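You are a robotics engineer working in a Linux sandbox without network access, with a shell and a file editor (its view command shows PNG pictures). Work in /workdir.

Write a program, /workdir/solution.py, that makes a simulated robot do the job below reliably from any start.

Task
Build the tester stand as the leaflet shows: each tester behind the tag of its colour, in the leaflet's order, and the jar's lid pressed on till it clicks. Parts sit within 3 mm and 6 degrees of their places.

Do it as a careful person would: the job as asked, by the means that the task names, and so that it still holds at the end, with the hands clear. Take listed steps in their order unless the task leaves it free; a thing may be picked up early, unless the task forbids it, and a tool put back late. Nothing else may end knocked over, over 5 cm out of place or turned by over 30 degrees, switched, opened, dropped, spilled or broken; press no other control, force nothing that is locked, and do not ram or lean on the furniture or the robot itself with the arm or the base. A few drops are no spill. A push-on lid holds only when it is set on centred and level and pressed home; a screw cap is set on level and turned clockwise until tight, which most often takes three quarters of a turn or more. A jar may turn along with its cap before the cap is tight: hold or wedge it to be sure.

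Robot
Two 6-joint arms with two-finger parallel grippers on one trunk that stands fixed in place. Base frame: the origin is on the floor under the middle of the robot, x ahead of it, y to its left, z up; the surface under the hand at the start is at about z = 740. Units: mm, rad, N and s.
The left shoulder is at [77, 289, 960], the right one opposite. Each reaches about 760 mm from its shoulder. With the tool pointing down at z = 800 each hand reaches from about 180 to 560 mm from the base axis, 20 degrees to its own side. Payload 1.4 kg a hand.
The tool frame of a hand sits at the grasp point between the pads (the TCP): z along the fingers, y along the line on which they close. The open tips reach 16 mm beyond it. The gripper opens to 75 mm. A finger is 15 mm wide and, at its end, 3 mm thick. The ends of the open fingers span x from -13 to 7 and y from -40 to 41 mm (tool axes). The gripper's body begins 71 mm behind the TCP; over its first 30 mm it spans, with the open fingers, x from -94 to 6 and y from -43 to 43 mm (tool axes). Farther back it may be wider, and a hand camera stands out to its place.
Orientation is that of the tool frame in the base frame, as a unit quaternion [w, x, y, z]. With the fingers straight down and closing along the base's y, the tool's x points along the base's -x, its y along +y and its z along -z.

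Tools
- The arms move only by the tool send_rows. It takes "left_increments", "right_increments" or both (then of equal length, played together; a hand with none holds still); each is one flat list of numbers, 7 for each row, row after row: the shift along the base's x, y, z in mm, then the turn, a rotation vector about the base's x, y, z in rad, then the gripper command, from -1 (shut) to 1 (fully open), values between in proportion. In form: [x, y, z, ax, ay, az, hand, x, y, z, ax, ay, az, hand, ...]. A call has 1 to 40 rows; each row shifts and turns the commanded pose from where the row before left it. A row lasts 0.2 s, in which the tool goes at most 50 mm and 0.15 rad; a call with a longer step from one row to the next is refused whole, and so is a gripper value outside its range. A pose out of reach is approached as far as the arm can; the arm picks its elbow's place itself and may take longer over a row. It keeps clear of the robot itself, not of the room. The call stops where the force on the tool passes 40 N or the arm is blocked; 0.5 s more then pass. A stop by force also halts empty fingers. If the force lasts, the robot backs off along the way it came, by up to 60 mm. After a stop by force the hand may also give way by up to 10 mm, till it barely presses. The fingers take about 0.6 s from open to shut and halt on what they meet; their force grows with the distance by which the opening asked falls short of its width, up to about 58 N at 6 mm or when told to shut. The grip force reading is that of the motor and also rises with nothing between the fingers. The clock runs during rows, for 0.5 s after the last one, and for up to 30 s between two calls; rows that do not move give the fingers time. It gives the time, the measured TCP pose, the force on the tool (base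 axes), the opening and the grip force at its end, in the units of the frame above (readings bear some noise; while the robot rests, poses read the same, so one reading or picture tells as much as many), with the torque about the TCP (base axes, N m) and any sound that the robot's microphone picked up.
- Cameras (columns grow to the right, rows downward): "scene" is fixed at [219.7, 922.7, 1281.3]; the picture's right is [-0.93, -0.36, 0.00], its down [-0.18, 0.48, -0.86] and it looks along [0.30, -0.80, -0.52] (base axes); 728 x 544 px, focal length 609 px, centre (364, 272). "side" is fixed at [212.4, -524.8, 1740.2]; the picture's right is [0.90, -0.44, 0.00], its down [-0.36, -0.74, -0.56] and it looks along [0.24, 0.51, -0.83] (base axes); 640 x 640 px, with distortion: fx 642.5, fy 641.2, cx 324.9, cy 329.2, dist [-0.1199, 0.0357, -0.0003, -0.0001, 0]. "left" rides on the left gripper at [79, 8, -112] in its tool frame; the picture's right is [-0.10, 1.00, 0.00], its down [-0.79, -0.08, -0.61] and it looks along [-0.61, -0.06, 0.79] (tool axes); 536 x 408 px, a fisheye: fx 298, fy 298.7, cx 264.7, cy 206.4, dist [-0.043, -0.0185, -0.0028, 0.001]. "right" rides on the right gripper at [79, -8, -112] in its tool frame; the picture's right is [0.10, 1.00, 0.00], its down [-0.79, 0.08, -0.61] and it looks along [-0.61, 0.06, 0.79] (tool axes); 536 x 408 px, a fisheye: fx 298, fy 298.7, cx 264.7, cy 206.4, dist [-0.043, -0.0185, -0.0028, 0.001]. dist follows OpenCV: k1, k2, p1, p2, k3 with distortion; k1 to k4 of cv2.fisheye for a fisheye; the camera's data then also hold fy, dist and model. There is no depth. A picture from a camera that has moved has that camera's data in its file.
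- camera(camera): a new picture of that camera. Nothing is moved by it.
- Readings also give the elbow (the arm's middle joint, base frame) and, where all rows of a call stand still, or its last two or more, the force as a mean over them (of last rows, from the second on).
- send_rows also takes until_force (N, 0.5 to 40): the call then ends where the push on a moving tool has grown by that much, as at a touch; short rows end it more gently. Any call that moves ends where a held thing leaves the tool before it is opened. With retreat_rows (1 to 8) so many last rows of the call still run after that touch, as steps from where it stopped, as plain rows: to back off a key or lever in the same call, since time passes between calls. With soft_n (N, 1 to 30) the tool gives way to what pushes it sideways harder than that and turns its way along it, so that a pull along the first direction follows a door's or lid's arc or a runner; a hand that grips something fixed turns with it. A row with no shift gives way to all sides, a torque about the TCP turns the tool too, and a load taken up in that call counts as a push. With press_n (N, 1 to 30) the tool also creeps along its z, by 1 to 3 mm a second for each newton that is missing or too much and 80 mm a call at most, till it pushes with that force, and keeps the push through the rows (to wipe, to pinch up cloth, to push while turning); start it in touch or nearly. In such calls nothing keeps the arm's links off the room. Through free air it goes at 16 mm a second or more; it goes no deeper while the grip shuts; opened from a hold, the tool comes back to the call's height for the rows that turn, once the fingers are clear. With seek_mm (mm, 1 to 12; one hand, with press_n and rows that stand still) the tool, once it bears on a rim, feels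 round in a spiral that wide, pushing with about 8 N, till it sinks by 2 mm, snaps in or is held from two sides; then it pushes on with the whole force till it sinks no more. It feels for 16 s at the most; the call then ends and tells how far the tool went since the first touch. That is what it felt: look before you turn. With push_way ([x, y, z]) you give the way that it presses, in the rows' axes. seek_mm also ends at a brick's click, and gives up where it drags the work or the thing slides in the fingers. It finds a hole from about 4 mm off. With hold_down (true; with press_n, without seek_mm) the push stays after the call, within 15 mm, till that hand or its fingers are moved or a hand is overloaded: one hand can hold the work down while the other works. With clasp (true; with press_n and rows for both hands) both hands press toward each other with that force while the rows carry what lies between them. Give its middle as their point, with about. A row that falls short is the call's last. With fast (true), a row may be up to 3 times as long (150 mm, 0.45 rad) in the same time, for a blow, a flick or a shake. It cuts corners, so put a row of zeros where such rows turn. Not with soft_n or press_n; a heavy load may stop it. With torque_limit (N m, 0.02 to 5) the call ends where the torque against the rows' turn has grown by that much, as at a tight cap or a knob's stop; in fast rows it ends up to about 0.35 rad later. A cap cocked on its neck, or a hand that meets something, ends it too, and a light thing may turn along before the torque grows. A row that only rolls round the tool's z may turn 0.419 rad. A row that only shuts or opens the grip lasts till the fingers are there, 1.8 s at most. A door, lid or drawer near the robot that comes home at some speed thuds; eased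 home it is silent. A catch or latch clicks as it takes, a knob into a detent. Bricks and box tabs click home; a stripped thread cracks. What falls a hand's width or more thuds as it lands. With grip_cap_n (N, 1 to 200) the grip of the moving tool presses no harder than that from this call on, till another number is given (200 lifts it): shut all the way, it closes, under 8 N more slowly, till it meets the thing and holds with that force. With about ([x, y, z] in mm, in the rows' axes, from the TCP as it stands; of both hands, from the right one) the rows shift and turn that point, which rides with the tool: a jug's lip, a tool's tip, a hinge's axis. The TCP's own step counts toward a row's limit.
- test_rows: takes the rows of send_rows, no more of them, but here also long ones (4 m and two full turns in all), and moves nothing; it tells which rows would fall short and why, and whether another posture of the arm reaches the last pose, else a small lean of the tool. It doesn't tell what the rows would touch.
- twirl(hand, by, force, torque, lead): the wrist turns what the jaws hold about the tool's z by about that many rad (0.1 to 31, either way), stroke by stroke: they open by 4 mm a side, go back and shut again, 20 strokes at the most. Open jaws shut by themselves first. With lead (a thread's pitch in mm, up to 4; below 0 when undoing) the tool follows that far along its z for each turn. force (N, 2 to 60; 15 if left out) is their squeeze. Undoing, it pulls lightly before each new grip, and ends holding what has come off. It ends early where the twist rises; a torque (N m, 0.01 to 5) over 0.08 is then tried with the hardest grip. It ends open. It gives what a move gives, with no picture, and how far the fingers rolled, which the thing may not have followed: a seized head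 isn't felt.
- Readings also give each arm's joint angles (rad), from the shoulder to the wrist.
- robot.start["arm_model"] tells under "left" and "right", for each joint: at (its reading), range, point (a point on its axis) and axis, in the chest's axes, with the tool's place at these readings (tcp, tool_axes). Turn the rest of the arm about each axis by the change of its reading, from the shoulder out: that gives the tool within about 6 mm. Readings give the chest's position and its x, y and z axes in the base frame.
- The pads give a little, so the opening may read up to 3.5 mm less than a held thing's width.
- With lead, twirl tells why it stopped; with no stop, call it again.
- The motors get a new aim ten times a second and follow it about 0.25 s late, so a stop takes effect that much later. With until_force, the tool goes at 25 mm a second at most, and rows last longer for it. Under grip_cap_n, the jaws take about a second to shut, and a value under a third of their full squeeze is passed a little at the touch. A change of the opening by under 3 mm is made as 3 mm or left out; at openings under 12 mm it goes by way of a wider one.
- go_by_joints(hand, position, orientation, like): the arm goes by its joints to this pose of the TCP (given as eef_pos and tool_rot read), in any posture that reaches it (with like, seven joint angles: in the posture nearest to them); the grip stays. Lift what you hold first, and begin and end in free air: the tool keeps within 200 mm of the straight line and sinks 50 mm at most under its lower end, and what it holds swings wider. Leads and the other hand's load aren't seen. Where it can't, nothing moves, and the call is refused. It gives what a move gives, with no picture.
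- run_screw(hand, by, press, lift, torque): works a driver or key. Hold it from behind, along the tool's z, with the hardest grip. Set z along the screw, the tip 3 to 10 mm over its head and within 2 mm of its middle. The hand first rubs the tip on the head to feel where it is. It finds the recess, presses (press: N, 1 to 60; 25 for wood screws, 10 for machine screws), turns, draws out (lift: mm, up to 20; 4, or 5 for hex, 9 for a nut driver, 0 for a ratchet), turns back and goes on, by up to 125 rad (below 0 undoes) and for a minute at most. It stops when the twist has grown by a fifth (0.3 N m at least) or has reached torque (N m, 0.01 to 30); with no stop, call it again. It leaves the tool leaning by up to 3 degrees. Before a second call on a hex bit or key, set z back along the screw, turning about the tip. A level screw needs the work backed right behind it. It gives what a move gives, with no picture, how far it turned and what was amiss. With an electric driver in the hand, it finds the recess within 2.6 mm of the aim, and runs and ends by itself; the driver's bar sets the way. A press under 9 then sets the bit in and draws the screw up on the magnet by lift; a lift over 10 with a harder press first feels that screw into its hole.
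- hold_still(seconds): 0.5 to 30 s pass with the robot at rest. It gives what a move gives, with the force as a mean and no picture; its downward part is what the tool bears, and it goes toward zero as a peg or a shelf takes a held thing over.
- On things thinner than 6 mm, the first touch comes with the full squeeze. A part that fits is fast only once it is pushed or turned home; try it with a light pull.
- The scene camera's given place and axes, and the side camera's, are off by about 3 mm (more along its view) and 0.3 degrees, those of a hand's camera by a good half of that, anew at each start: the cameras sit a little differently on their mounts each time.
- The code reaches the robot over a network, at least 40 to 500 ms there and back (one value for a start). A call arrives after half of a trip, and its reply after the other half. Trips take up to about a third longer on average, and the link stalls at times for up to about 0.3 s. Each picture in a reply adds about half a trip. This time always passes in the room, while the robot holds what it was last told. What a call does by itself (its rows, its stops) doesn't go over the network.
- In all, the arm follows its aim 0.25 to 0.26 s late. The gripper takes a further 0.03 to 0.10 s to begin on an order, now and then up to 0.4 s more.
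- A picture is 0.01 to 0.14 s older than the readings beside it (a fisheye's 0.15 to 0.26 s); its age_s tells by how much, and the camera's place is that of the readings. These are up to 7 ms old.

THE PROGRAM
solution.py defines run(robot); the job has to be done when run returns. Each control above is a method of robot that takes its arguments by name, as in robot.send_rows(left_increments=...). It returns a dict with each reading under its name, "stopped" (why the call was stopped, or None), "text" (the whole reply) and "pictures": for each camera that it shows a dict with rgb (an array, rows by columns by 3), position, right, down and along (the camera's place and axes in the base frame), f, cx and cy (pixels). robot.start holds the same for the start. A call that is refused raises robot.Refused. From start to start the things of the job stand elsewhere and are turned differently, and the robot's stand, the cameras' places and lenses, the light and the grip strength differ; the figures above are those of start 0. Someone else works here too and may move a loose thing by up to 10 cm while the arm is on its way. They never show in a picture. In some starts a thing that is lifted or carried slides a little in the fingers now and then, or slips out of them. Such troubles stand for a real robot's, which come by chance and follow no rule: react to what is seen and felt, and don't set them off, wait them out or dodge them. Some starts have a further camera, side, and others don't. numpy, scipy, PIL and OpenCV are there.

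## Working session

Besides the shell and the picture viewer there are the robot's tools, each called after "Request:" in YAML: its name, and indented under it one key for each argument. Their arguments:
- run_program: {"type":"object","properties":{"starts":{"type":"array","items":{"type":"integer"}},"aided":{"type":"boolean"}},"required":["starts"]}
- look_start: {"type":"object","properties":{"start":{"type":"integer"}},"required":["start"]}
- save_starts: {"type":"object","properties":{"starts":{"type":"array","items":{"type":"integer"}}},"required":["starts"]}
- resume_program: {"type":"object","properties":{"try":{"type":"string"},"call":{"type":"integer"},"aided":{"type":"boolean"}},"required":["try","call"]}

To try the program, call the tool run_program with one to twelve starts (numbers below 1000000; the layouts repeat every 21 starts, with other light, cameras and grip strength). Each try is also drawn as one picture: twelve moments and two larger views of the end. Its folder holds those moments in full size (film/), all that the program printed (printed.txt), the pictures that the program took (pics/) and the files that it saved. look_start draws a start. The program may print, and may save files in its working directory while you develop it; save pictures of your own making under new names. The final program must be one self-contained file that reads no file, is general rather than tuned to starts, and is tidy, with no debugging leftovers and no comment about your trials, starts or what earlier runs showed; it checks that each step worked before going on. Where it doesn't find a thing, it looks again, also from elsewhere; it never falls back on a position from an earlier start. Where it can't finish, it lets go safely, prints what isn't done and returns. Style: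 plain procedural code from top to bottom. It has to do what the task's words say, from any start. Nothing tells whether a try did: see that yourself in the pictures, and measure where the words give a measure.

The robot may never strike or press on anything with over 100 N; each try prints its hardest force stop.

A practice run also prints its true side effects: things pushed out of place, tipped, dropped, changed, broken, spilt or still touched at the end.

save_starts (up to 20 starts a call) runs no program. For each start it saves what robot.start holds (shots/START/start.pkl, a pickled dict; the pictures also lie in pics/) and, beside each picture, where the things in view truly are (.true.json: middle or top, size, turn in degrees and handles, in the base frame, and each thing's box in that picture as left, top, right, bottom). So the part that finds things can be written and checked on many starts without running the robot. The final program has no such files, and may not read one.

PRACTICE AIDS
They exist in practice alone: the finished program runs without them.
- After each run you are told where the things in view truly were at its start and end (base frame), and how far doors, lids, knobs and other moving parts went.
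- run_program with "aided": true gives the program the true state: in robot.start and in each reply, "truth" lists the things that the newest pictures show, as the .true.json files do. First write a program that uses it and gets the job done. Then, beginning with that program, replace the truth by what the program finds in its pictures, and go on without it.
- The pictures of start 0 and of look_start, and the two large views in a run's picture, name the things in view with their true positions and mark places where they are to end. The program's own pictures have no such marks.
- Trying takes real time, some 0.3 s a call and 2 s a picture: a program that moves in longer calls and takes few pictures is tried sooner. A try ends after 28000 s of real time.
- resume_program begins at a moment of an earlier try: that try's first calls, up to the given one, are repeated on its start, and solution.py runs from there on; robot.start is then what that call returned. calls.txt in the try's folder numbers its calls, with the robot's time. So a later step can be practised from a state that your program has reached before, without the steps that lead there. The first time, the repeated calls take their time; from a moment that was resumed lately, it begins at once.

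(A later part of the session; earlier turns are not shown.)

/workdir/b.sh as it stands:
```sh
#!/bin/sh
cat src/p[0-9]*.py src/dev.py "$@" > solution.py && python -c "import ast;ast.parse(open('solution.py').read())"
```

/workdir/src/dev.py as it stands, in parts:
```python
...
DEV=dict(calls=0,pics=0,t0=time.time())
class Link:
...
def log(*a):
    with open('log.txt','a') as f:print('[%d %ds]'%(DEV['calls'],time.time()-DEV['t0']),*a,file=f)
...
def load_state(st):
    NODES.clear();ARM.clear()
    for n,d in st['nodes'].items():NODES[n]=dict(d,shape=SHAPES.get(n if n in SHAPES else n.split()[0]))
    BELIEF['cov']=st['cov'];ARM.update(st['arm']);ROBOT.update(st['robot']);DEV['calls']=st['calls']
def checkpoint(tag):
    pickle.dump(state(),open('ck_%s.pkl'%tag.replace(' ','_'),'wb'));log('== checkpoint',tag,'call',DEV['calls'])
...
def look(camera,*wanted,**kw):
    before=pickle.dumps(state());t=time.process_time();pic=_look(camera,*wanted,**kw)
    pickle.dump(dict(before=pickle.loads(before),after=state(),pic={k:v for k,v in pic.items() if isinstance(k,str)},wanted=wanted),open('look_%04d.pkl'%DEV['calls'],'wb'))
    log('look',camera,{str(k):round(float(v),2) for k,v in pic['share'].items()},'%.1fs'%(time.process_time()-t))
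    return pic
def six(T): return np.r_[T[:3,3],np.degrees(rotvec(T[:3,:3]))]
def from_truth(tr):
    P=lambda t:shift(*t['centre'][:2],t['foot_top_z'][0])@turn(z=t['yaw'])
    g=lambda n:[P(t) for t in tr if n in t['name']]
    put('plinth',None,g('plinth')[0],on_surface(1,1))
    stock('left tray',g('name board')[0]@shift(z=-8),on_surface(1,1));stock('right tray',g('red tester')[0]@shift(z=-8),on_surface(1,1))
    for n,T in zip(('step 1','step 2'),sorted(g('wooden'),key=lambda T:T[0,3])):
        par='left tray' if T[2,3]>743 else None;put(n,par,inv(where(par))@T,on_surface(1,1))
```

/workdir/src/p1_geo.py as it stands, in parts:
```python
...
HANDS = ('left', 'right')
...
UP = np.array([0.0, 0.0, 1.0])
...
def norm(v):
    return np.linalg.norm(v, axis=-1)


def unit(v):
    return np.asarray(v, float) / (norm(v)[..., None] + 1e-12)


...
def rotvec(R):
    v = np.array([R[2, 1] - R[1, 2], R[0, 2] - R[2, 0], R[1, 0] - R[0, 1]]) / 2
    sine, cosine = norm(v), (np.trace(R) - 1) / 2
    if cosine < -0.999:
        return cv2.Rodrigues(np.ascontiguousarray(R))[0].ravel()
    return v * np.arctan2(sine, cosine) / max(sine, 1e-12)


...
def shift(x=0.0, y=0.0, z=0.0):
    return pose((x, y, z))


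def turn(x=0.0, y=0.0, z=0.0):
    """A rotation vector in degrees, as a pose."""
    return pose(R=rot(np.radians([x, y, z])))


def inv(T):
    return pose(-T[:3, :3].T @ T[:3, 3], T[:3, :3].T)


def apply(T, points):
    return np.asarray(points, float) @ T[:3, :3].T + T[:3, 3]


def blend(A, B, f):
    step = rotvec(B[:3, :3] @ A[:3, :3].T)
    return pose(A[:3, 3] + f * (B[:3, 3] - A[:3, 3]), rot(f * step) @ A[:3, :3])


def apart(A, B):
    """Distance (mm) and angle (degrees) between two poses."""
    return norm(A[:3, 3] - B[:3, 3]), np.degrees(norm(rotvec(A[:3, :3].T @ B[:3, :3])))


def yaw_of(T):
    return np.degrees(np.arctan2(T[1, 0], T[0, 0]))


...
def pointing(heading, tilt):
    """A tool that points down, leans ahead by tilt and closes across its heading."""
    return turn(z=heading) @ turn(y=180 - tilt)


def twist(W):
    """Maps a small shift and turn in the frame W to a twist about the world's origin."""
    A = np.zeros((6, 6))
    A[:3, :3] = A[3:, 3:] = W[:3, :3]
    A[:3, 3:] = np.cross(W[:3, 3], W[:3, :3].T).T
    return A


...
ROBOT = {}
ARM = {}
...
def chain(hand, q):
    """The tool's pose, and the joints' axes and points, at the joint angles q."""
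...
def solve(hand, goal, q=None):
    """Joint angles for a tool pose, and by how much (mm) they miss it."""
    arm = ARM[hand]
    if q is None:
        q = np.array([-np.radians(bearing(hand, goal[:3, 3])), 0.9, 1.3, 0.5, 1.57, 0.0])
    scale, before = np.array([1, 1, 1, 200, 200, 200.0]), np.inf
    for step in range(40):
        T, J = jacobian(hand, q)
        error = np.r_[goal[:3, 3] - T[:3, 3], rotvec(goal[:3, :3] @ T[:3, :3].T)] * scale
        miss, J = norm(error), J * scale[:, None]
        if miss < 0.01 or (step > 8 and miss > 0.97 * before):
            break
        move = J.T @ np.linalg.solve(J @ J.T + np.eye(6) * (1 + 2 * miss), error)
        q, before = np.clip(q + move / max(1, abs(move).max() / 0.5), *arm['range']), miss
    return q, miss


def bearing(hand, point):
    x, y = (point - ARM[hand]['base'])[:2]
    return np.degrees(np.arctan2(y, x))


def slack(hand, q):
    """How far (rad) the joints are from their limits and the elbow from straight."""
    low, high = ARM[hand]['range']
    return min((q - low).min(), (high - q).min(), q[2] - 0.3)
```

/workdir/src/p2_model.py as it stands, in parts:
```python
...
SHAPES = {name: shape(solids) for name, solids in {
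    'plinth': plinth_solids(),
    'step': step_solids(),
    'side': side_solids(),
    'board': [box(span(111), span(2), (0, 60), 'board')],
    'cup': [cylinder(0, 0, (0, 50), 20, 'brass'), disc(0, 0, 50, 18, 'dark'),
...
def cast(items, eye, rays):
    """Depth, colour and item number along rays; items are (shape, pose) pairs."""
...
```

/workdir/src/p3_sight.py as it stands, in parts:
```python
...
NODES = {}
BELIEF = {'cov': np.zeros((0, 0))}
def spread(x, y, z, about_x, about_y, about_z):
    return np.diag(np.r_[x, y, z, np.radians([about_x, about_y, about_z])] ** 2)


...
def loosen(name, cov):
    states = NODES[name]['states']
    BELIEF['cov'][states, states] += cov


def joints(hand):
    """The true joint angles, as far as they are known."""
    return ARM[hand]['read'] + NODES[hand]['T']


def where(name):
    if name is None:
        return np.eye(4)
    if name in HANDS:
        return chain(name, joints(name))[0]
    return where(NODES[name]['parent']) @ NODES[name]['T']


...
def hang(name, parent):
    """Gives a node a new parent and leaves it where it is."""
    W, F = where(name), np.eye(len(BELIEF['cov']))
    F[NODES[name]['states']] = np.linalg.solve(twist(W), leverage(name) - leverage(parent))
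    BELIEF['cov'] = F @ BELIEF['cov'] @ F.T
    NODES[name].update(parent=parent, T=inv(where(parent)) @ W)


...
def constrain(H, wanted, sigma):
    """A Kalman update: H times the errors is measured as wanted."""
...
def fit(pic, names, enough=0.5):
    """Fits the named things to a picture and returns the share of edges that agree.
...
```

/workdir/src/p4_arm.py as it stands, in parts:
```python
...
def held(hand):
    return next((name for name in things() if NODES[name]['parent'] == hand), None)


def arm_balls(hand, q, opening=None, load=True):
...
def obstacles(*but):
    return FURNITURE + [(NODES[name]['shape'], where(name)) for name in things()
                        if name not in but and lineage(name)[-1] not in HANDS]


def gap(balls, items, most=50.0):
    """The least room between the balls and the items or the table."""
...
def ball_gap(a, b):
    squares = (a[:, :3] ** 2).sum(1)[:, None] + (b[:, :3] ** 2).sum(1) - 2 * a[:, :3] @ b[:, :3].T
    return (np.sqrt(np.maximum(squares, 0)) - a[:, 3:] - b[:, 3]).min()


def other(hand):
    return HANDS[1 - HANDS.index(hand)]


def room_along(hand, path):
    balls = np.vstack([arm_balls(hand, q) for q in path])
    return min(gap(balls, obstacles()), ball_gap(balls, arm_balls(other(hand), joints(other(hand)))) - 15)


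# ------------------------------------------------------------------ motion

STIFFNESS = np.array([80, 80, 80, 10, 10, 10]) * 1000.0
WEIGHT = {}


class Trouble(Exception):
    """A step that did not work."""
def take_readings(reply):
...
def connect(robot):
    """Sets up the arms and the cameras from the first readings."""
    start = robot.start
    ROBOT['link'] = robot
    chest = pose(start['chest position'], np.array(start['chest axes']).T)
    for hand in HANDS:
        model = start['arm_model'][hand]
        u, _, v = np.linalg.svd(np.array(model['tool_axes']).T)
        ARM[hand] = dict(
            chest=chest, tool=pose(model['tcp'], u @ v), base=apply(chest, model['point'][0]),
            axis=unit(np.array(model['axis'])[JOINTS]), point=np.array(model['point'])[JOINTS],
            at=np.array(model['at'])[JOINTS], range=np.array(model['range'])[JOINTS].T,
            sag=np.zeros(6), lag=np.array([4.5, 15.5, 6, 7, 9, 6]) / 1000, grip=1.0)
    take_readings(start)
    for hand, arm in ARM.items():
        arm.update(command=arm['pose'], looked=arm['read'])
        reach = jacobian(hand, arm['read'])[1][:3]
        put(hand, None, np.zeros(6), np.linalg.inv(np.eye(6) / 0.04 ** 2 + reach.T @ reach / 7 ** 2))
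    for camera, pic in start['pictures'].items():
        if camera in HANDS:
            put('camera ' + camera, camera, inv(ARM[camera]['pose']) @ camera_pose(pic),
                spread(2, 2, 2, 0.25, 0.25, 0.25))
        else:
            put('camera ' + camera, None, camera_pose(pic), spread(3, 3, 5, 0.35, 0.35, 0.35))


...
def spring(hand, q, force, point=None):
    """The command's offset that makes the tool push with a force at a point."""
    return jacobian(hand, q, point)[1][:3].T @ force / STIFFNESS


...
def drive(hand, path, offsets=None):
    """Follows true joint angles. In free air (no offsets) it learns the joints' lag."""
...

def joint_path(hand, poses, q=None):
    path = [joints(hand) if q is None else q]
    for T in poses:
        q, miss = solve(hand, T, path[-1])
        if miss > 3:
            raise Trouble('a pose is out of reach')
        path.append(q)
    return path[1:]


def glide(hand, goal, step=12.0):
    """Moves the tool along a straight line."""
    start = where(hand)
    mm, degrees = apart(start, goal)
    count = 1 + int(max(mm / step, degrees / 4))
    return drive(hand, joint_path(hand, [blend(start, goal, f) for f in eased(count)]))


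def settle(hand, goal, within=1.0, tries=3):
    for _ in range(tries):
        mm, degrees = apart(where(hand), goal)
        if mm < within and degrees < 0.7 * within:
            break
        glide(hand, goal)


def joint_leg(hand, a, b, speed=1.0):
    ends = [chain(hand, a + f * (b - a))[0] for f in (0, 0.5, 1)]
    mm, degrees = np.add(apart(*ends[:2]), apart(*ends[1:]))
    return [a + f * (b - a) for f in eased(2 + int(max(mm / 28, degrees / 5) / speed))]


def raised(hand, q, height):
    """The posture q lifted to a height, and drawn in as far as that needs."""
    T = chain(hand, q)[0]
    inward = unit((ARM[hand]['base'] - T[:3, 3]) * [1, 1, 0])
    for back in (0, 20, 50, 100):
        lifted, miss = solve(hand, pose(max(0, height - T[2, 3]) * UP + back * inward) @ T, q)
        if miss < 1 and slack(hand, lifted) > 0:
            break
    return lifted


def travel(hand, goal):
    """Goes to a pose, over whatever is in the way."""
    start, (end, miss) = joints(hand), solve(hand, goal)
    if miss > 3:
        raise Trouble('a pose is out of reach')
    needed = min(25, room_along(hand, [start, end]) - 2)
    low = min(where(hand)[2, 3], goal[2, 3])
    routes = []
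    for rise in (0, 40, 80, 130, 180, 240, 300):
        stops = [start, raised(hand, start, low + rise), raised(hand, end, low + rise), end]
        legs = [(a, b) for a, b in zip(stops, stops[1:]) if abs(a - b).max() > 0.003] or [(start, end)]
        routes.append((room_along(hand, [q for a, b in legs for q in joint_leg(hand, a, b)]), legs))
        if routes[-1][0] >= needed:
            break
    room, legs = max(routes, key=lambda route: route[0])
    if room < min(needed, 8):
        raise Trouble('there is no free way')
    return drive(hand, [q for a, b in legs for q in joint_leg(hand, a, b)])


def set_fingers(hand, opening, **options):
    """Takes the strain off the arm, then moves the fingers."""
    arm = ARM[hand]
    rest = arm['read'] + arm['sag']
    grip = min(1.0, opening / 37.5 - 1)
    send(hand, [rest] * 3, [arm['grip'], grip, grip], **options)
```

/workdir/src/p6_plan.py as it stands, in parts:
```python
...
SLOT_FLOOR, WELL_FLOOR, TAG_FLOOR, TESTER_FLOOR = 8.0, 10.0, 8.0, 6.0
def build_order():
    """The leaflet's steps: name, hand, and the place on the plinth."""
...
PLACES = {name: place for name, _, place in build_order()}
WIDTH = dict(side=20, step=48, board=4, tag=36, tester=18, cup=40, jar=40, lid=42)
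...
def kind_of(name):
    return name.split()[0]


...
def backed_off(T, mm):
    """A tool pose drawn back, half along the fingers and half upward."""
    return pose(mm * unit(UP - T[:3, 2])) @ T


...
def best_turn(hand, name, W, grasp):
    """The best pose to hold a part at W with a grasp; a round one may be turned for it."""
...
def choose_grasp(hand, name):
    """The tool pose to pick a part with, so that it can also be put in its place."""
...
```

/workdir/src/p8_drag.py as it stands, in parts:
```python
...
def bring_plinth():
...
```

View /workdir/runs/011_start0/film.png

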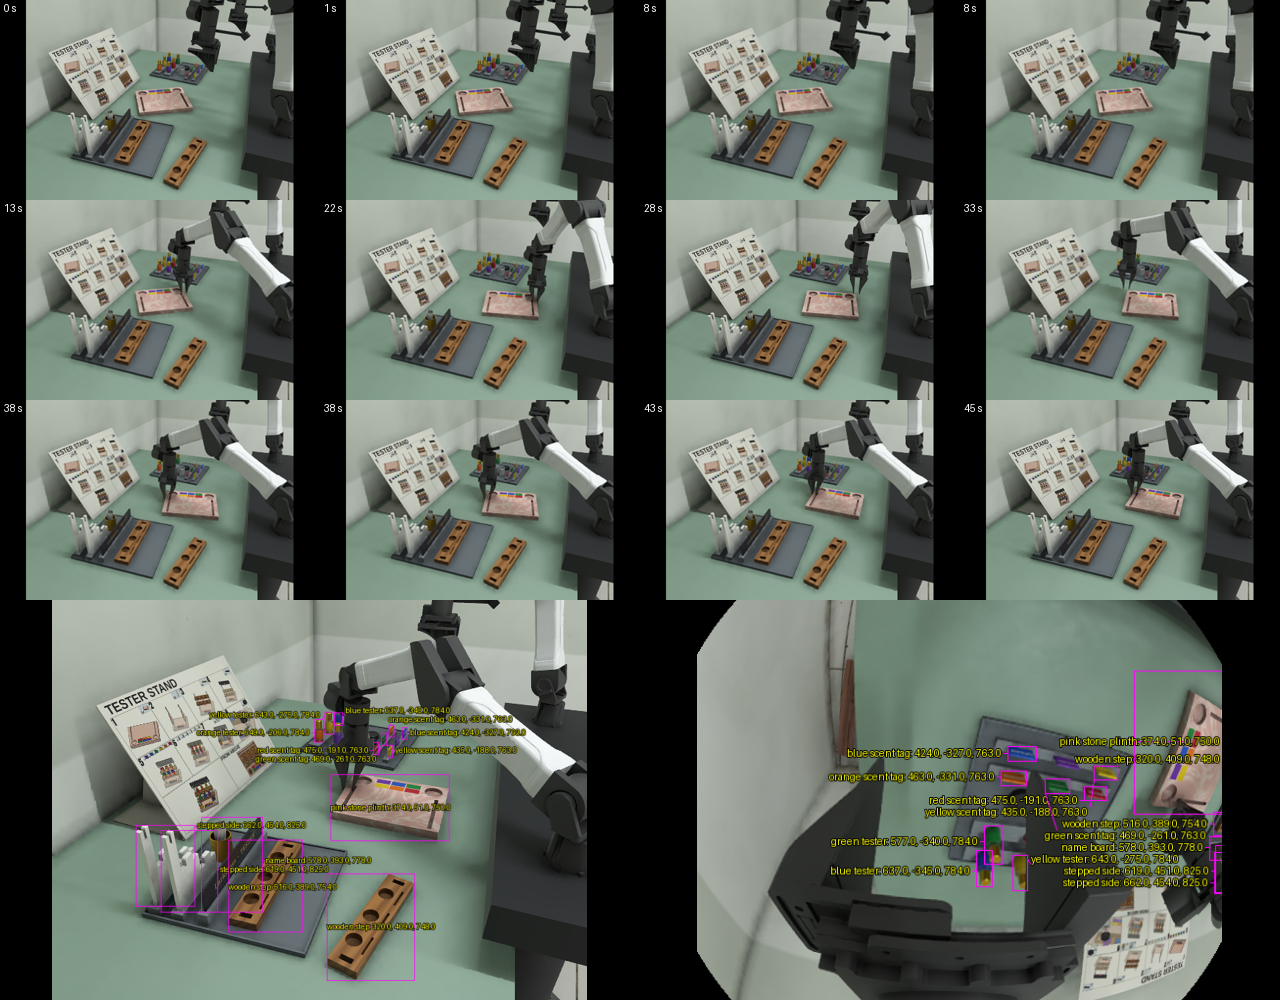

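```bash
cd /workdir && python - <<'E'
def sub(f,a,b):
    s=open(f).read();assert s.count(a)==1,(f,a,s.count(a));open(f,'w').write(s.replace(a,b))
sub('src/p1_geo.py','''    scale, before = np.array([1, 1, 1, 200, 200, 200.0]), np.inf
''','''    scale, before, (low, high) = np.array([1, 1, 1, 200, 200, 200.0]), np.inf, arm['range']
''')
sub('src/p1_geo.py','''        move = J.T @ np.linalg.solve(J @ J.T + np.eye(6) * (1 + 2 * miss), error)
        q, before = np.clip(q + move / max(1, abs(move).max() / 0.5), *arm['range']), miss
''','''        for _ in range(2):
            move = J.T @ np.linalg.solve(J @ J.T + np.eye(6) * (1 + 2 * miss), error)
            J = J * ~((q <= low) & (move < 0) | (q >= high) & (move > 0))
        q, before = np.clip(q + move / max(1, abs(move).max() / 0.5), low, high), miss
''')
sub('src/p1_geo.py','''    """How far (rad) the joints are from their limits and the elbow from straight."""
    low, high = ARM[hand]['range']
    return min((q - low).min(), (high - q).min(), q[2] - 0.3)
''','''    """How far (rad) the joints are from their limits."""
    low, high = ARM[hand]['range']
    return min((q - low).min(), (high - q).min())
''')
sub('src/p4_arm.py','''            sag=np.zeros(6), lag=np.array([4.5, 15.5, 6, 7, 9, 6]) / 1000, grip=1.0)
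''','''            sag=np.zeros(6), lag=np.array([4.5, 15.5, 6, 7, 9, 6]) / 1000, grip=1.0)
        ARM[hand]['range'][0, 2] = STRAIGHT_ELBOW
''')
sub('src/p4_arm.py','''WEIGHT = {}
''','''STRAIGHT_ELBOW = 0.3
WEIGHT = dict(side=0.9, step=0.9, board=0.6, tester=0.5, cup=0.8, jar=0.6)
''')
sub('src/p4_arm.py','''    path = [joints(hand) if q is None else q]
    for T in poses:
        q, miss = solve(hand, T, path[-1])
        if miss > 3:
            raise Trouble('a pose is out of reach')
        path.append(q)
    return path[1:]
''','''    path = [joints(hand)]
    for T in poses:
        path.append(solve(hand, T, path[-1])[0])
    return path[1:]
''')
sub('src/p4_arm.py','def joint_path(hand, poses, q=None):','def joint_path(hand, poses):')
s=open('src/p4_arm.py').read()
a=s.index('def room_along');b=s.index('# ------------------------------------------------------------------ motion')
s=s[:a]+'''def room_along(hand, path):
    items, rest = obstacles(), arm_balls(other(hand), joints(other(hand)))
    clouds = [arm_balls(hand, q) for q in path]
    return np.array([min(gap(balls, items, 30), ball_gap(balls, rest) - 15) for balls in clouds])


'''+s[b:]
a=s.index('def travel');b=s.index('def set_fingers')
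s=s[:a]+'''def travel(hand, goal):
    """Goes to a pose, over whatever is in the way."""
    start, (end, miss) = joints(hand), solve(hand, goal)
    if miss > 10:
        raise Trouble('a pose is out of reach')
    ends = np.array([where(hand)[:3, 3], goal[:3, 3]])
    routes = []
    for rise, draw in itertools.product((0, 40, 80, 130, 180, 240, 300), (0, 120)):
        stops = [start, *(raised(hand, q, ends[:, 2].min() + rise, draw) for q in (start, end)), end]
        legs = [(a, b) for a, b in zip(stops, stops[1:]) if abs(a - b).max() > 0.003] or [(start, end)]
        path = [start] + [q for a, b in legs for q in joint_leg(hand, a, b)]
        room, at = room_along(hand, path), np.array([chain(hand, q)[0][:3, 3] for q in path])
        needed = np.minimum(28, (room[[0, -1]] - 4 + 0.15 * norm(at[:, None] - ends)).min(1))
        routes.append(((room - needed).min(), path[1:]))
        if routes[-1][0] >= 0:
            break
    margin, path = max(routes, key=lambda route: route[0])
    if margin < -16:
        raise Trouble('there is no free way')
    return drive(hand, path)


'''+s[b:]
s=s.replace('''def raised(hand, q, height):
    """The posture q lifted to a height, and drawn in as far as that needs."""''','''def raised(hand, q, height, draw):
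    """The posture q lifted to a height, and drawn in by draw or as far as that needs."""''')
s=s.replace("    for back in (0, 20, 50, 100):\n","    for back in draw + np.array([0, 20, 50, 100]):\n")
open('src/p4_arm.py','w').write(s)
E
cat > src/p7_hand.py <<'E'


# ---------------------------------------------------------------- handling

def park(hand):
    side = 1 if hand == 'left' else -1
    goal = shift(330, 420 * side, 1000) @ pointing(0, 0)
    if apart(where(hand), goal)[0] > 60:
        travel(hand, goal)


def view_merit(hand, T, points, busy):
    """How well a hand at T sees points past the balls of the busy arm."""
    q, miss = solve(hand, T)
    if miss > 1 or slack(hand, q) < 0.1:
        return -10.0
    balls, C = arm_balls(hand, q), T @ NODES['camera ' + hand]['T']
    room = min(gap(balls, obstacles(), 40), ball_gap(balls, busy) - 25)
    rays, ranges, centres = unit(points - C[:3, 3]), norm(points - C[:3, 3]), busy[:, :3] - C[:3, 3]
    along = rays @ centres.T
    hidden = ((norm(centres) ** 2 - along ** 2 < busy[:, 3] ** 2) & (along < ranges[:, None] - 10)).any(1)
    fingers = [(SHAPES['finger +'], T @ shift(y=37)), (SHAPES['finger -'], T @ shift(y=-37)), (SHAPES['palm'], T)]
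    hidden |= cast(obstacles() + fingers, C[:3, 3], rays)[0] < ranges - 10
    hidden |= (abs(rays @ C[:3, 0]) > 0.68) | (abs(rays @ C[:3, 1]) > 0.58)
    return 1 - hidden.mean() - ranges.mean() / 700 + min(room - 35, 0) / 15


def watch(hand, points, busy_poses=()):
    """Puts a free hand where its camera sees points, clear of the other hand's poses."""
    worker, middle = other(hand), points.mean(0)
    postures = [solve(worker, T)[0] for T in busy_poses] or [joints(worker)]
    busy = np.vstack([arm_balls(worker, q, load=False) for q in postures])
    options = [(view_merit(hand, where(hand), points, busy) + 0.12, None)]
    for off, tilt, far in itertools.product(range(-60, 61, 20), (0, 15, 30, 45), (220, 280, 350)):
        T = pointing(bearing(hand, middle) + off, tilt)
        T[:3, 3] = middle - apply(T, NODES['camera ' + hand]['T'][:3, 3] + far * unit([-0.27, 0, 1]))
        options.append((view_merit(hand, T, points, busy), T))
    score, T = max(options, key=lambda option: option[0])
    log('watch', hand, round(score, 2), None if T is None else six(T))
    if T is not None:
        travel(hand, T)
    if ARM[hand]['opening'] < 70:
        set_fingers(hand, 75)


def locate(name):
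    for camera in ('left', 'right', 'scene'):
        look(camera, name)


def grip(hand, name, grasp, opening, width, hover=18):
    """Closes the fingers on a thing; grasp is the tool's pose in the thing's frame."""
    travel(hand, backed_off(where(name) @ grasp, hover + 25))
    look(hand, name)
    if abs(ARM[hand]['opening'] - opening) > 2:
        set_fingers(hand, opening)
    glide(hand, backed_off(where(name) @ grasp, hover))
    look(hand, name)
    settle(hand, backed_off(where(name) @ grasp, hover))
    log('hover', six(inv(backed_off(where(name) @ grasp, hover)) @ where(hand)))
    glide(hand, where(name) @ grasp, 6)
    log('in', six(inv(where(name) @ grasp) @ where(hand)))
    set_fingers(hand, 0)
    log('shut', six(inv(where(name) @ grasp) @ where(hand)), ARM[hand]['opening'])
    if abs(ARM[hand]['opening'] - (width - 1)) < 3:
        return True
    let_go(hand, opening)
    return False


def let_go(hand, opening):
    set_fingers(hand, opening)
    glide(hand, backed_off(where(hand), 50), 8)


def take_up(hand, name, grasp):
    """Notes that a part is in the fingers, which centre and square it."""
    hang(name, hand)
    loosen(name, spread(0.5, 0.5, 0.3, 0.5, 0.5, 1.0))
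    H, E = np.zeros((3, len(BELIEF['cov']))), NODES[name]['T'] @ grasp
    H[:, NODES[name]['states']] = twist(inv(grasp))[[1, 3, 5]]
    constrain(H, -np.r_[E[1, 3], rotvec(E[:3, :3])[[0, 2]]], [0.4, 0.012, 0.03])


def pick(hand, name):
    kind = kind_of(name)
    score, at_pick, at_place, T = choose_grasp(hand, name)
    grasp = inv(where(name)) @ T
    log('PICK', name, np.array([score, at_pick, at_place]), six(T), grasp[:3, 3], np.degrees(np.arccos(-grasp[2, 2])).round())
    if not grip(hand, name, grasp, WIDTH[kind] + 9, WIDTH[kind], HOVER[kind]):
        raise Trouble('the fingers missed the ' + name)
    take_up(hand, name, grasp)
    glide(hand, shift(z=LIFT[kind]) @ where(hand), 5)
    log('lifted', ARM[hand]['opening'], six(NODES[name]['T'] @ grasp))


HOVER = dict(side=30, step=22, board=30, tag=22, tester=28, cup=35, jar=30, lid=18)
LIFT = dict(side=30, step=30, board=30, tag=25, tester=25, cup=25, jar=25, lid=25)

# How each kind of part enters its seat: the corner that leads, the tilt about
# x and y that puts it lowest, how far inside the rim it is aimed, the depth.
ENTRY = dict(
    side=((4, 60), (-3, 6), (-2.5, -3), 20 - SLOT_FLOOR),
    step=((95, 0), (0, 3), (0, 0), 14),
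    board=((95, -2), (8, 2), (0, 1.5), 18),
    tag=((18, 1.5), (-12, 5), (-2.5, -1.4), 16 - TAG_FLOOR),
    tester=((0, 12.4), (-8, 0), (0, -2.5), 16 - TESTER_FLOOR),
    cup=((20, 0), (0, 6), (-2.5, 0), 20 - WELL_FLOOR),
    jar=((0, 20), (-6, 0), (0, -2.5), 20 - WELL_FLOOR),
    lid=((0, 20), (-5, 0), (0, 2), 8))


def seat_of(name):
    """The pose in which a part is to end; a round one keeps its turn in the hand."""
    return where('plinth') @ PLACES[name]


def entry_pose(name, height, tilted=1.0, inside=1.0):
    """The part on its way in, with its leading corner at a height over the seat's floor."""
    corner, tilt, inset, _ = ENTRY[kind_of(name)]
    return (seat_of(name) @ shift(*np.add(corner, np.multiply(inset, inside)), height)
            @ turn(*np.multiply(tilt, tilted)) @ shift(*np.negative(corner)))


def tool_for(name, W):
    return W @ turn(z=ROBOT['spin']) @ inv(NODES[name]['T'])


def play(hand, name, keys):
    """Leads a held part through keys: rows, pose, force and the point it acts at (seat's axes)."""
    seat, poses, forces, points = seat_of(name), [], [], []
    last = (where(name) @ turn(z=-ROBOT['spin']), np.zeros(3), np.array(keys[0][3], float))
    for rows, W, force, point in keys:
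        for f in np.arange(1, rows + 1) / rows:
            poses.append(blend(last[0], W, f))
            forces.append(seat[:3, :3] @ (last[1] + f * (force - last[1])))
            points.append(apply(poses[-1], last[2] + f * (point - last[2])))
        last = W, np.array(force, float), np.array(point, float)
    path = joint_path(hand, [tool_for(name, W) for W in poses])
    return drive(hand, path, [spring(hand, *row) for row in zip(path, forces, points)])


def seat_error(name):
    return inv(seat_of(name)) @ where(name) @ turn(z=-ROBOT['spin'])


def insert(hand, name):
    kind, helper = kind_of(name), other(hand)
    corner, _, inset, depth = ENTRY[kind]
    lead, bias = np.r_[corner, 0], -2.0 * np.r_[np.sign(inset), 0]
    grasp = inv(NODES[name]['T'])
    ROBOT['spin'] = yaw_of(inv(seat_of(name)) @ best_turn(hand, name, seat_of(name), grasp)[1] @ inv(grasp))
    hover = entry_pose(name, depth + 6)
    form = NODES[name]['shape']
    foot = form['skin'][form['skin'][:, 2] < 20]
    watch(helper, apply(hover, foot), [tool_for(name, shift(z=z) @ hover) for z in (-depth, 40)])
    travel(hand, tool_for(name, shift(z=25) @ hover))
    loosen(name, spread(0.5, 0.5, 0.5, 0.5, 0.5, 0.5))
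    for camera in (helper, hand):
        look(camera, name)
    for attempt in range(4):
        glide(hand, tool_for(name, entry_pose(name, depth + 6)), 6)
        for camera in (helper, hand):
            look(camera, name)
        settle(hand, tool_for(name, entry_pose(name, depth + 5)), 0.8)
        log('aimed', six(inv(entry_pose(name, depth + 5)) @ where(name) @ turn(z=-ROBOT['spin'])))
        checkpoint(name + ' aim')
        keys = [(4, entry_pose(name, depth - 2), (0, 0, 0), lead),
                (2, entry_pose(name, depth - 2), -2.5 * UP, lead),
                (5, entry_pose(name, depth - 3, 1, 0), bias - 2.5 * UP, lead),
                (6, entry_pose(name, depth / 3, 0, 0), 0.5 * bias - 3 * UP, 0.5 * lead),
                (3, seat_of(name), -4 * UP, (0, 0, 0))]
        keys += [(2, seat_of(name), (1.5 * np.cos(a), 1.5 * np.sin(a), -4), (0, 0, 0)) for a in np.radians(range(180, 720, 90))]
        keys += [(2, seat_of(name), -3 * UP, (0, 0, 0))]
        play(hand, name, keys)
        E = seat_error(name)
        log('pressed', six(E))
        if abs(apply(E, foot)[:, 2] - foot[:, 2]).max() < 3.5:
            break
        set_fingers(hand, 0)
        glide(hand, shift(z=depth + 6 - E[2, 3]) @ where(hand), 5)
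    set_fingers(hand, 0)
    log('relaxed', six(seat_error(name)))
    hang(name, 'plinth')
    loosen(name, spread(0.5, 0.5, 1, 0.5, 0.5, 0.5))
    let_go(hand, WIDTH[kind] + 9)
    for camera in (helper, hand):
        look(camera, name)
    log('DONE', name, six(seat_error(name)), true_error(name))
E
cat >> src/dev.py <<'E'
def true_error(name):
    tr=DEV.get('truth') or [];P=lambda t:shift(*t['centre'][:2],t['foot_top_z'][0])@turn(z=t['yaw'])
    pl=[P(t) for t in tr if 'plinth' in t['name']]
    if not pl:return None
    c=[(norm(np.array(t['centre'])[:2]-where(name)[:2,3])+abs(t['foot_top_z'][0]-where(name)[2,3]),k) for k,t in enumerate(tr) if all(w in t['name'] or w.isdigit() for w in name.split())]
    if not c:return None
    t=tr[min(c)[1]];return six(inv(pl[0]@PLACES[name])@P(t))[[0,1,2,5]],t['tilt']
_send=send
def send(hand,commands,grips=None,**kw):
    a=ARM[hand];q0=a['read'].copy();r=_send(hand,commands,grips,**kw)
    with open('sends.pkl','ab') as f:pickle.dump(dict(call=DEV['calls'],hand=hand,q0=q0,cmd=np.array(commands),q1=a['read'].copy(),held=held(hand),by=sys._getframe(2).f_code.co_name,force=ROBOT['reply'][hand+'_contact_force']),f)
    return r
import sys
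def resume(robot,path):
    ROBOT['link']=Link(robot);load_state(pickle.load(open('/workdir/runs/'+path,'rb')));take_readings(robot.start)
E
cat > dev/r1.py <<'E'
def run(robot):
    connect(Link(robot));from_truth(robot.start['truth'])
    for h in HANDS: fit(dict(robot.start['pictures'][h],node='camera '+h),[h+' +',h+' -'],0.5)
    bring_plinth();checkpoint('dragged')
    for name,hand,_ in build_order()[:2]:
        pick(hand,name);insert(hand,name);checkpoint(name)
E
./b.sh dev/r1.py
```

```text
(no output)
```

Request:
run_program:
  starts: [9]
  aided: true

```text
start 9: the program ran to its end; ended at 133 s after 72 calls; force stops 0; side effects: none; picture: runs/012_start9/film.png
truly, at the start (base frame, mm): pink stone plinth middle [527.0, 28.0, 750.0], turned -41.0 degrees; stepped side middle [583.0, 449.0, 825.0], turned 9.0 degrees; stepped side middle [625.0, 456.0, 825.0], turned 9.0 degrees; wooden step middle [410.0, 367.0, 754.0], turned -81.0 degrees; wooden step middle [485.0, 378.0, 754.0], turned -81.0 degrees; name board middle [547.0, 388.0, 778.0], turned -81.0 degrees; red scent tag middle [465.0, -205.0, 763.0], turned -90.0 degrees; red tester middle [579.0, -275.0, 784.0], turned -90.0 degrees; orange scent tag middle [465.0, -345.0, 763.0], turned -90.0 degrees; orange tester middle [639.0, -205.0, 784.0], turned -90.0 degrees; yellow scent tag middle [425.0, -205.0, 763.0], turned -90.0 degrees; yellow tester middle [639.0, -275.0, 784.0], turned -90.0 degrees; green scent tag middle [465.0, -275.0, 763.0], turned -90.0 degrees; green tester middle [579.0, -345.0, 784.0], turned -90.0 degrees; blue scent tag middle [425.0, -345.0, 763.0], turned -90.0 degrees; blue tester middle [639.0, -345.0, 784.0], turned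 -90.0 degrees
truly, at the end (base frame, mm): pink stone plinth middle [414.0, 46.0, 750.0], turned -29.0 degrees; stepped side middle [511.0, 24.0, 825.0], turned -29.0 degrees; stepped side middle [344.0, 117.0, 825.0], turned -29.0 degrees; wooden step middle [410.0, 367.0, 754.0], turned -81.0 degrees; wooden step middle [485.0, 378.0, 754.0], turned -81.0 degrees; name board middle [547.0, 388.0, 778.0], turned -81.0 degrees; red scent tag middle [465.0, -205.0, 763.0], turned -90.0 degrees; red tester middle [579.0, -275.0, 784.0], turned -90.0 degrees; orange scent tag middle [465.0, -345.0, 763.0], turned -90.0 degrees; orange tester middle [639.0, -205.0, 784.0], turned -90.0 degrees; yellow scent tag middle [425.0, -205.0, 763.0], turned -90.0 degrees; yellow tester middle [639.0, -275.0, 784.0], turned -90.0 degrees; green scent tag middle [465.0, -275.0, 763.0], turned -90.0 degrees; green tester middle [579.0, -345.0, 784.0], turned -90.0 degrees; blue scent tag middle [425.0, -345.0, 763.0], turned -90.0 degrees; blue tester middle [639.0, -345.0, 784.0], turned -90.0 degrees
```

```bash
cd /workdir && tail -n +12 runs/012_start9/log.txt
```

```text
[21 22s] == checkpoint dragged call 21
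[21 22s] PICK side 1 [ 9.9  9.9 10. ] [575.6 499.1 856.  -11.2 149.6   3. ] [  0.  50. 108.] 30.0
[23 24s] look left {'room': 0.8, 'side 1': 0.69} 0.3s
[26 26s] look left {'room': 0.82, 'side 1': 0.66} 0.3s
[27 26s] hover [ 0.2  0.8 -0.  -0.  -0.2 -0.1]
[28 27s] in [ 0.2  1.4 -1.5 -0.4  0.  -0.1]
[29 27s] shut [-0.2  1.4 -1.9 -0.1  0.1 -0. ] 19.2
[30 29s] lifted 19.2 [ 0.6 -0.2  2.1  0.4 -0.1 -0.4]
[30 29s] watch right 0.6 [444.  -59.7 889.7 -64.8 121.7  26.9]
[34 36s] look right {'room': 0.94, 'side 1': 0.77} 0.4s
[35 37s] look left {'room': 0.9, 'side 1': 0.72} 0.4s
[37 39s] look right {'room': 0.93, 'side 1': 0.86} 0.3s
[38 40s] look left {'room': 0.92, 'side 1': 0.73} 0.3s
[41 42s] aimed [ 0.9 -1.1  0.7 -0.4 -0.1 -0.2]
[41 42s] == checkpoint side 1 aim call 41
[42 45s] pressed [-3.  -0.3 -2.8  0.2  0.7 -0.3]
[43 46s] relaxed [-2.7 -0.8 -2.2 -0.   0.7 -0.4]
[46 48s] look right {'room': 0.92, 'side 1': 0.78} 0.3s
[47 49s] look left {'room': 0.93, 'side 1': 0.71} 0.4s
[47 49s] DONE side 1 [-0.9  0.2 -0.4 -0.   0.7  0.2] (array([ 0.5, -0.2,  0. ,  0. ]), 0)
[47 49s] == checkpoint side 1 call 47
[47 49s] PICK side 2 [8.9 9.9 9.9] [619.9 504.5 856.  -10.2 139.7   3.8] [  0.  50. 108.] 40.0
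[49 51s] look left {'room': 0.8, 'side 2': 0.7} 0.2s
[51 53s] look left {'room': 0.9, 'side 2': 0.66} 0.2s
[54 53s] hover [ 1.6 -0.3  0.7  0.1  0.2 -0. ]
[55 54s] in [-2.   0.4 -2.3 -0.3 -0.3  0.2]
[56 55s] shut [-2.7  0.7 -3.3 -0.2 -0.3  0.2] 19.2
[57 56s] lifted 19.2 [ 2.9 -0.1  3.3  0.2  0.3 -0.4]
[57 56s] watch right 0.66 None
[59 60s] look right {'room': 0.91, 'side 2': 0.84} 0.4s
[60 61s] look left {'room': 0.88, 'side 2': 0.73} 0.4s
[62 63s] look right {'room': 0.91, 'side 2': 0.77} 0.3s
[63 64s] look left {'room': 0.91, 'side 2': 0.79} 0.5s
[66 66s] aimed [-1.4 -0.5 -0.5 -0.1  0.2  0.1]
[66 66s] == checkpoint side 2 aim call 66
[67 69s] pressed [-0.4  1.  -1.5  0.2  0.3  0.1]
[68 69s] relaxed [ 0.3  0.3 -0.8  0.   0.1 -0. ]
[71 71s] look right {'room': 0.9, 'side 2': 0.74} 0.3s
[72 72s] look left {'room': 0.93, 'side 2': 0.58} 0.5s
[72 72s] DONE side 2 [-0.4  0.6 -0.2  0.   0.   0.1] (array([-0.6,  0.2,  0. ,  0. ]), 0)
[72 72s] == checkpoint side 2 call 72
```

View /workdir/runs/012_start9/film.png

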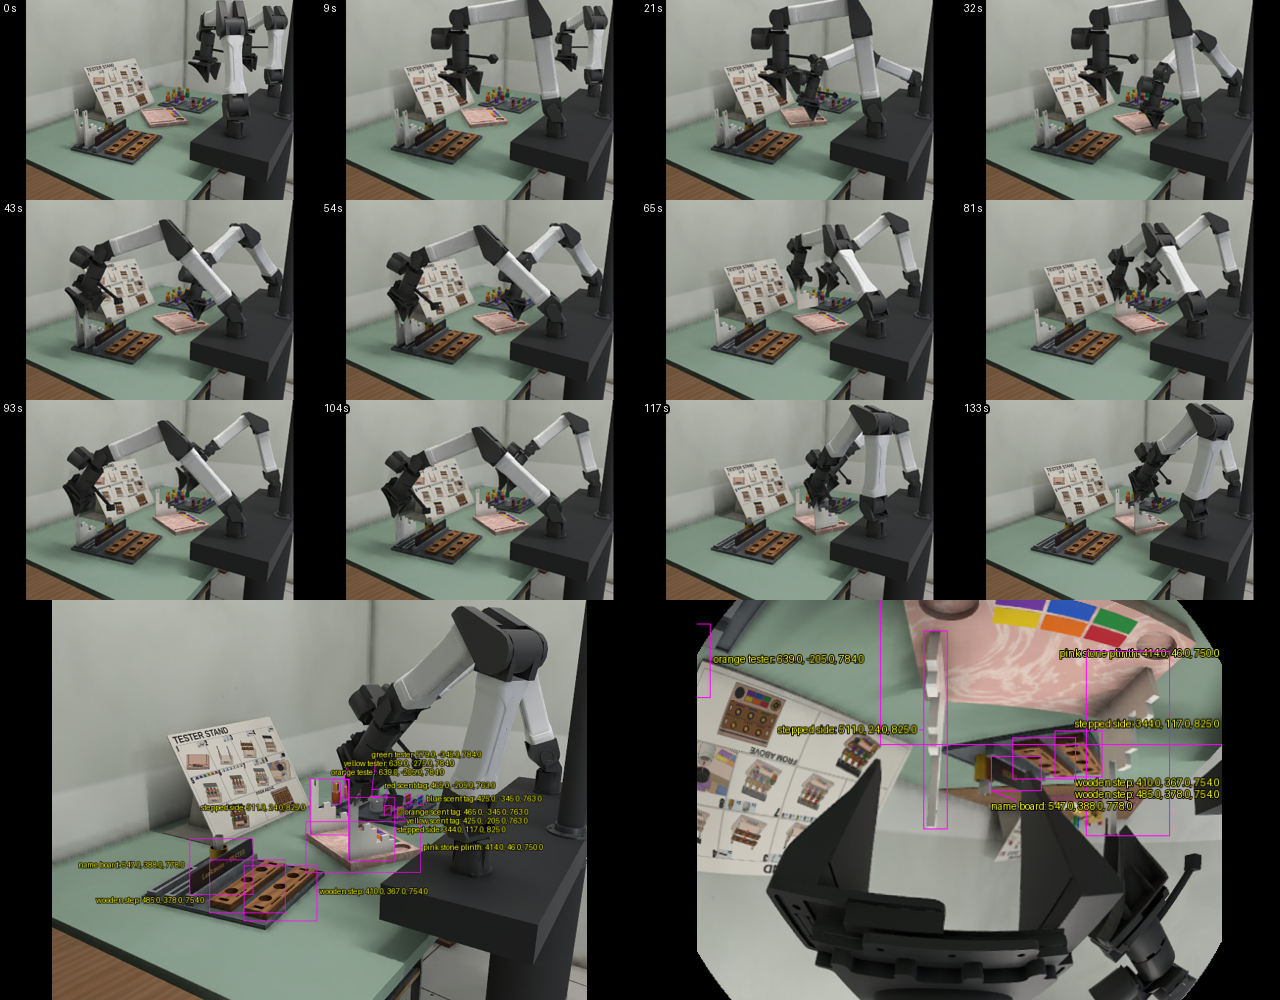

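```bash
cd /workdir && sed -i "s/;take_readings(robot.start)$/;ROBOT['reply']=robot.start/" src/dev.py && cat > dev/r2.py <<'E'
def run(robot):
    resume(robot,'012_start9/ck_side_2.pkl')
    for name,hand,_ in build_order()[2:5]:
        pick(hand,name);insert(hand,name);checkpoint(name)
E
./b.sh dev/r2.py
```

```text
(no output)
```

Request:
resume_program:
  try: "012_start9"
  call: 72
  aided: true

```text
start 9: the program ran to its end; ended at 275 s after 78 calls; force stops 0; side effects: none; picture: runs/013_start9/film.png
truly, at the start (base frame, mm): pink stone plinth middle [527.0, 28.0, 750.0], turned -41.0 degrees; stepped side middle [583.0, 449.0, 825.0], turned 9.0 degrees; stepped side middle [625.0, 456.0, 825.0], turned 9.0 degrees; wooden step middle [410.0, 367.0, 754.0], turned -81.0 degrees; wooden step middle [485.0, 378.0, 754.0], turned -81.0 degrees; name board middle [547.0, 388.0, 778.0], turned -81.0 degrees; red scent tag middle [465.0, -205.0, 763.0], turned -90.0 degrees; red tester middle [579.0, -275.0, 784.0], turned -90.0 degrees; orange scent tag middle [465.0, -345.0, 763.0], turned -90.0 degrees; orange tester middle [639.0, -205.0, 784.0], turned -90.0 degrees; yellow scent tag middle [425.0, -205.0, 763.0], turned -90.0 degrees; yellow tester middle [639.0, -275.0, 784.0], turned -90.0 degrees; green scent tag middle [465.0, -275.0, 763.0], turned -90.0 degrees; green tester middle [579.0, -345.0, 784.0], turned -90.0 degrees; blue scent tag middle [425.0, -345.0, 763.0], turned -90.0 degrees; blue tester middle [639.0, -345.0, 784.0], turned -90.0 degrees
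truly, at the end (base frame, mm): pink stone plinth middle [414.0, 46.0, 750.0], turned -29.0 degrees; stepped side middle [515.0, 21.0, 825.0], turned -29.0 degrees; stepped side middle [350.0, 114.0, 825.0], turned -29.0 degrees; wooden step middle [413.0, 38.0, 798.0], turned -29.0 degrees; wooden step middle [440.0, 80.0, 832.0], turned -29.0 degrees; name board middle [455.0, 112.0, 915.0], turned -29.0 degrees; red scent tag middle [465.0, -205.0, 763.0], turned -90.0 degrees; red tester middle [579.0, -275.0, 784.0], turned -90.0 degrees; orange scent tag middle [465.0, -345.0, 763.0], turned -90.0 degrees; orange tester middle [639.0, -205.0, 784.0], turned -90.0 degrees; yellow scent tag middle [425.0, -205.0, 763.0], turned -90.0 degrees; yellow tester middle [639.0, -275.0, 784.0], turned -90.0 degrees; green scent tag middle [465.0, -275.0, 763.0], turned -90.0 degrees; green tester middle [579.0, -345.0, 784.0], turned -90.0 degrees; blue scent tag middle [425.0, -345.0, 763.0], turned -90.0 degrees; blue tester middle [639.0, -345.0, 784.0], turned -90.0 degrees
```

```bash
cd /workdir && ls runs | tail -1; cat runs/013*/log.txt
```

```text
013_start9
[72 44s] PICK step 1 [1.3 2.8 9.9] [ 414.1  367.   765.  -117.6 -136.2   -0. ] [ 0.  0. 19.] 0.0
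[74 47s] look left {'room': 0.87, 'step 1': 0.69} 0.4s
[77 49s] look left {'room': 0.84, 'step 1': 0.64} 0.4s
[80 50s] hover [ 0.2  1.6 -0.7 -0.3  0.  -0.1]
[81 50s] in [ 0.4 -0.2 -0.6  0.3  0.1  0.1]
[82 51s] shut [ 0.4  0.3 -1.1  0.1  0.1  0. ] 47.1
[83 52s] lifted 47.1 [-0.4 -0.1  1.1  0.  -0.1 -0. ]
[83 53s] watch right 0.29 [ 332.9 -110.7  978.9  -73.4  117.8   30.4]
[86 58s] look right {'room': 0.84, 'step 1': 0.87} 0.4s
[87 59s] look left {'room': 0.91, 'step 1': 0.99} 0.4s
[89 61s] look right {'room': 0.86, 'step 1': 0.86} 0.4s
[90 62s] look left {'room': 0.92, 'step 1': 0.94} 0.4s
[93 63s] aimed [ 1.9 -0.2  0.7  0.1 -0.5 -0.1]
[93 63s] == checkpoint step 1 aim call 93
[94 66s] pressed [-1.6 -0.3 -1.  -0.2  0.3 -0. ]
[95 67s] relaxed [-1.6 -0.6 -0.5 -0.2  0.4 -0. ]
[98 69s] look right {'room': 0.83, 'step 1': 0.75} 0.3s
[99 70s] look left {'room': 0.92, 'step 1': 0.84} 0.4s
[99 70s] DONE step 1 [-0.3  0.7 -0.2 -0.3 -0.   0.1] (array([0.3, 0.3, 0. , 0. ]), 0)
[99 70s] == checkpoint step 1 call 99
[99 70s] PICK step 2 [ 5.4  5.4 10. ] [490.4 377.9 764.9 109.9 127.2 -14.4] [ 0.  0. 19.] 15.0
[101 73s] look left {'room': 0.72, 'step 2': 0.84} 0.4s
[103 74s] look left {'room': 0.76, 'step 2': 0.84} 0.3s
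[105 75s] hover [ 0.9  0.1 -0.3  0.   0.1 -0.3]
[106 75s] in [-0.4  1.7 -1.7 -0.1  0.1  0.2]
[107 76s] shut [-0.1  1.9 -1.9 -0.2  0.1  0.2] 47.1
[108 77s] lifted 47.1 [ 0.1 -0.7  1.8  0.4 -0.1 -0.3]
[108 77s] watch right 0.39 None
[110 81s] look right {'room': 0.81, 'step 2': 0.66} 0.4s
[111 82s] look left {'room': 0.91, 'step 2': 0.94} 0.5s
[113 84s] look right {'room': 0.78, 'step 2': 0.77} 0.3s
[114 85s] look left {'room': 0.92, 'step 2': 0.97} 0.4s
[117 87s] aimed [ 0.   1.  -1.8  0.1 -0.1  0.1]
[117 87s] == checkpoint step 2 aim call 117
[118 91s] pressed [ 0.3 -0.8 -0.6 -0.3  0.2 -0.1]
[119 91s] relaxed [ 0.6 -0.7 -0.1 -0.3  0.1 -0.1]
[122 93s] look right {'room': 0.76, 'step 2': 0.8} 0.3s
[123 94s] look left {'room': 0.89, 'step 2': 0.93} 0.5s
[123 94s] DONE step 2 [-0.1  0.3  0.  -0.3 -0.1 -0. ] (array([ 0.4, -0.5,  0. ,  0. ]), 0)
[123 94s] == checkpoint step 2 call 123
[123 95s] PICK board [ 9.1  9.1 10. ] [552.5 386.9 797.7 112.6 130.3  -9.8] [ 0.  0. 50.] 10.0
[125 97s] look left {'room': 0.74, 'board': 0.67} 0.4s
[128 99s] look left {'room': 0.83, 'board': 0.81} 0.3s
[131 100s] hover [ 1.5 -0.2  0.9  0.   0.4 -0. ]
[132 100s] in [-0.8  2.1 -4.8 -0.6 -0.   0.1]
[133 101s] shut [-0.5  0.2 -3.7 -0.1 -0.1 -0.1] 3.2
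[134 102s] lifted 3.2 [ 0.5 -0.   3.7  0.1  0.1  0.1]
[134 102s] watch right 0.49 [ 382.9  -39.1 1065.1  -76.   116.5   31.5]
[137 107s] look right {'room': 0.81, 'board': 0.83} 0.3s
[138 109s] look left {'room': 0.83, 'board': 0.64} 0.5s
[140 111s] look right {'room': 0.77, 'board': 0.82} 0.3s
[141 112s] look left {'room': 0.25, 'board': 0.48} 0.5s
[144 114s] aimed [-2.  -0.1 -1.1  0.1  0.4  0.1]
[144 114s] == checkpoint board aim call 144
[145 119s] pressed [ 2.  -0.2 -1.8 -0.4 -0.1 -0.1]
[146 120s] relaxed [ 1.1 -0.5 -0.9 -0.5  0.1 -0.1]
[149 122s] look right {'room': 0.62, 'board': 0.77} 0.3s
[150 123s] look left {'room': 0.76, 'board': 0.5} 0.5s
[150 123s] DONE board [-1.   0.3 -0.4 -0.1 -0.1 -0.1] (array([ 3.9, -0.4,  0. ,  0. ]), 0)
[150 123s] == checkpoint board call 150
```

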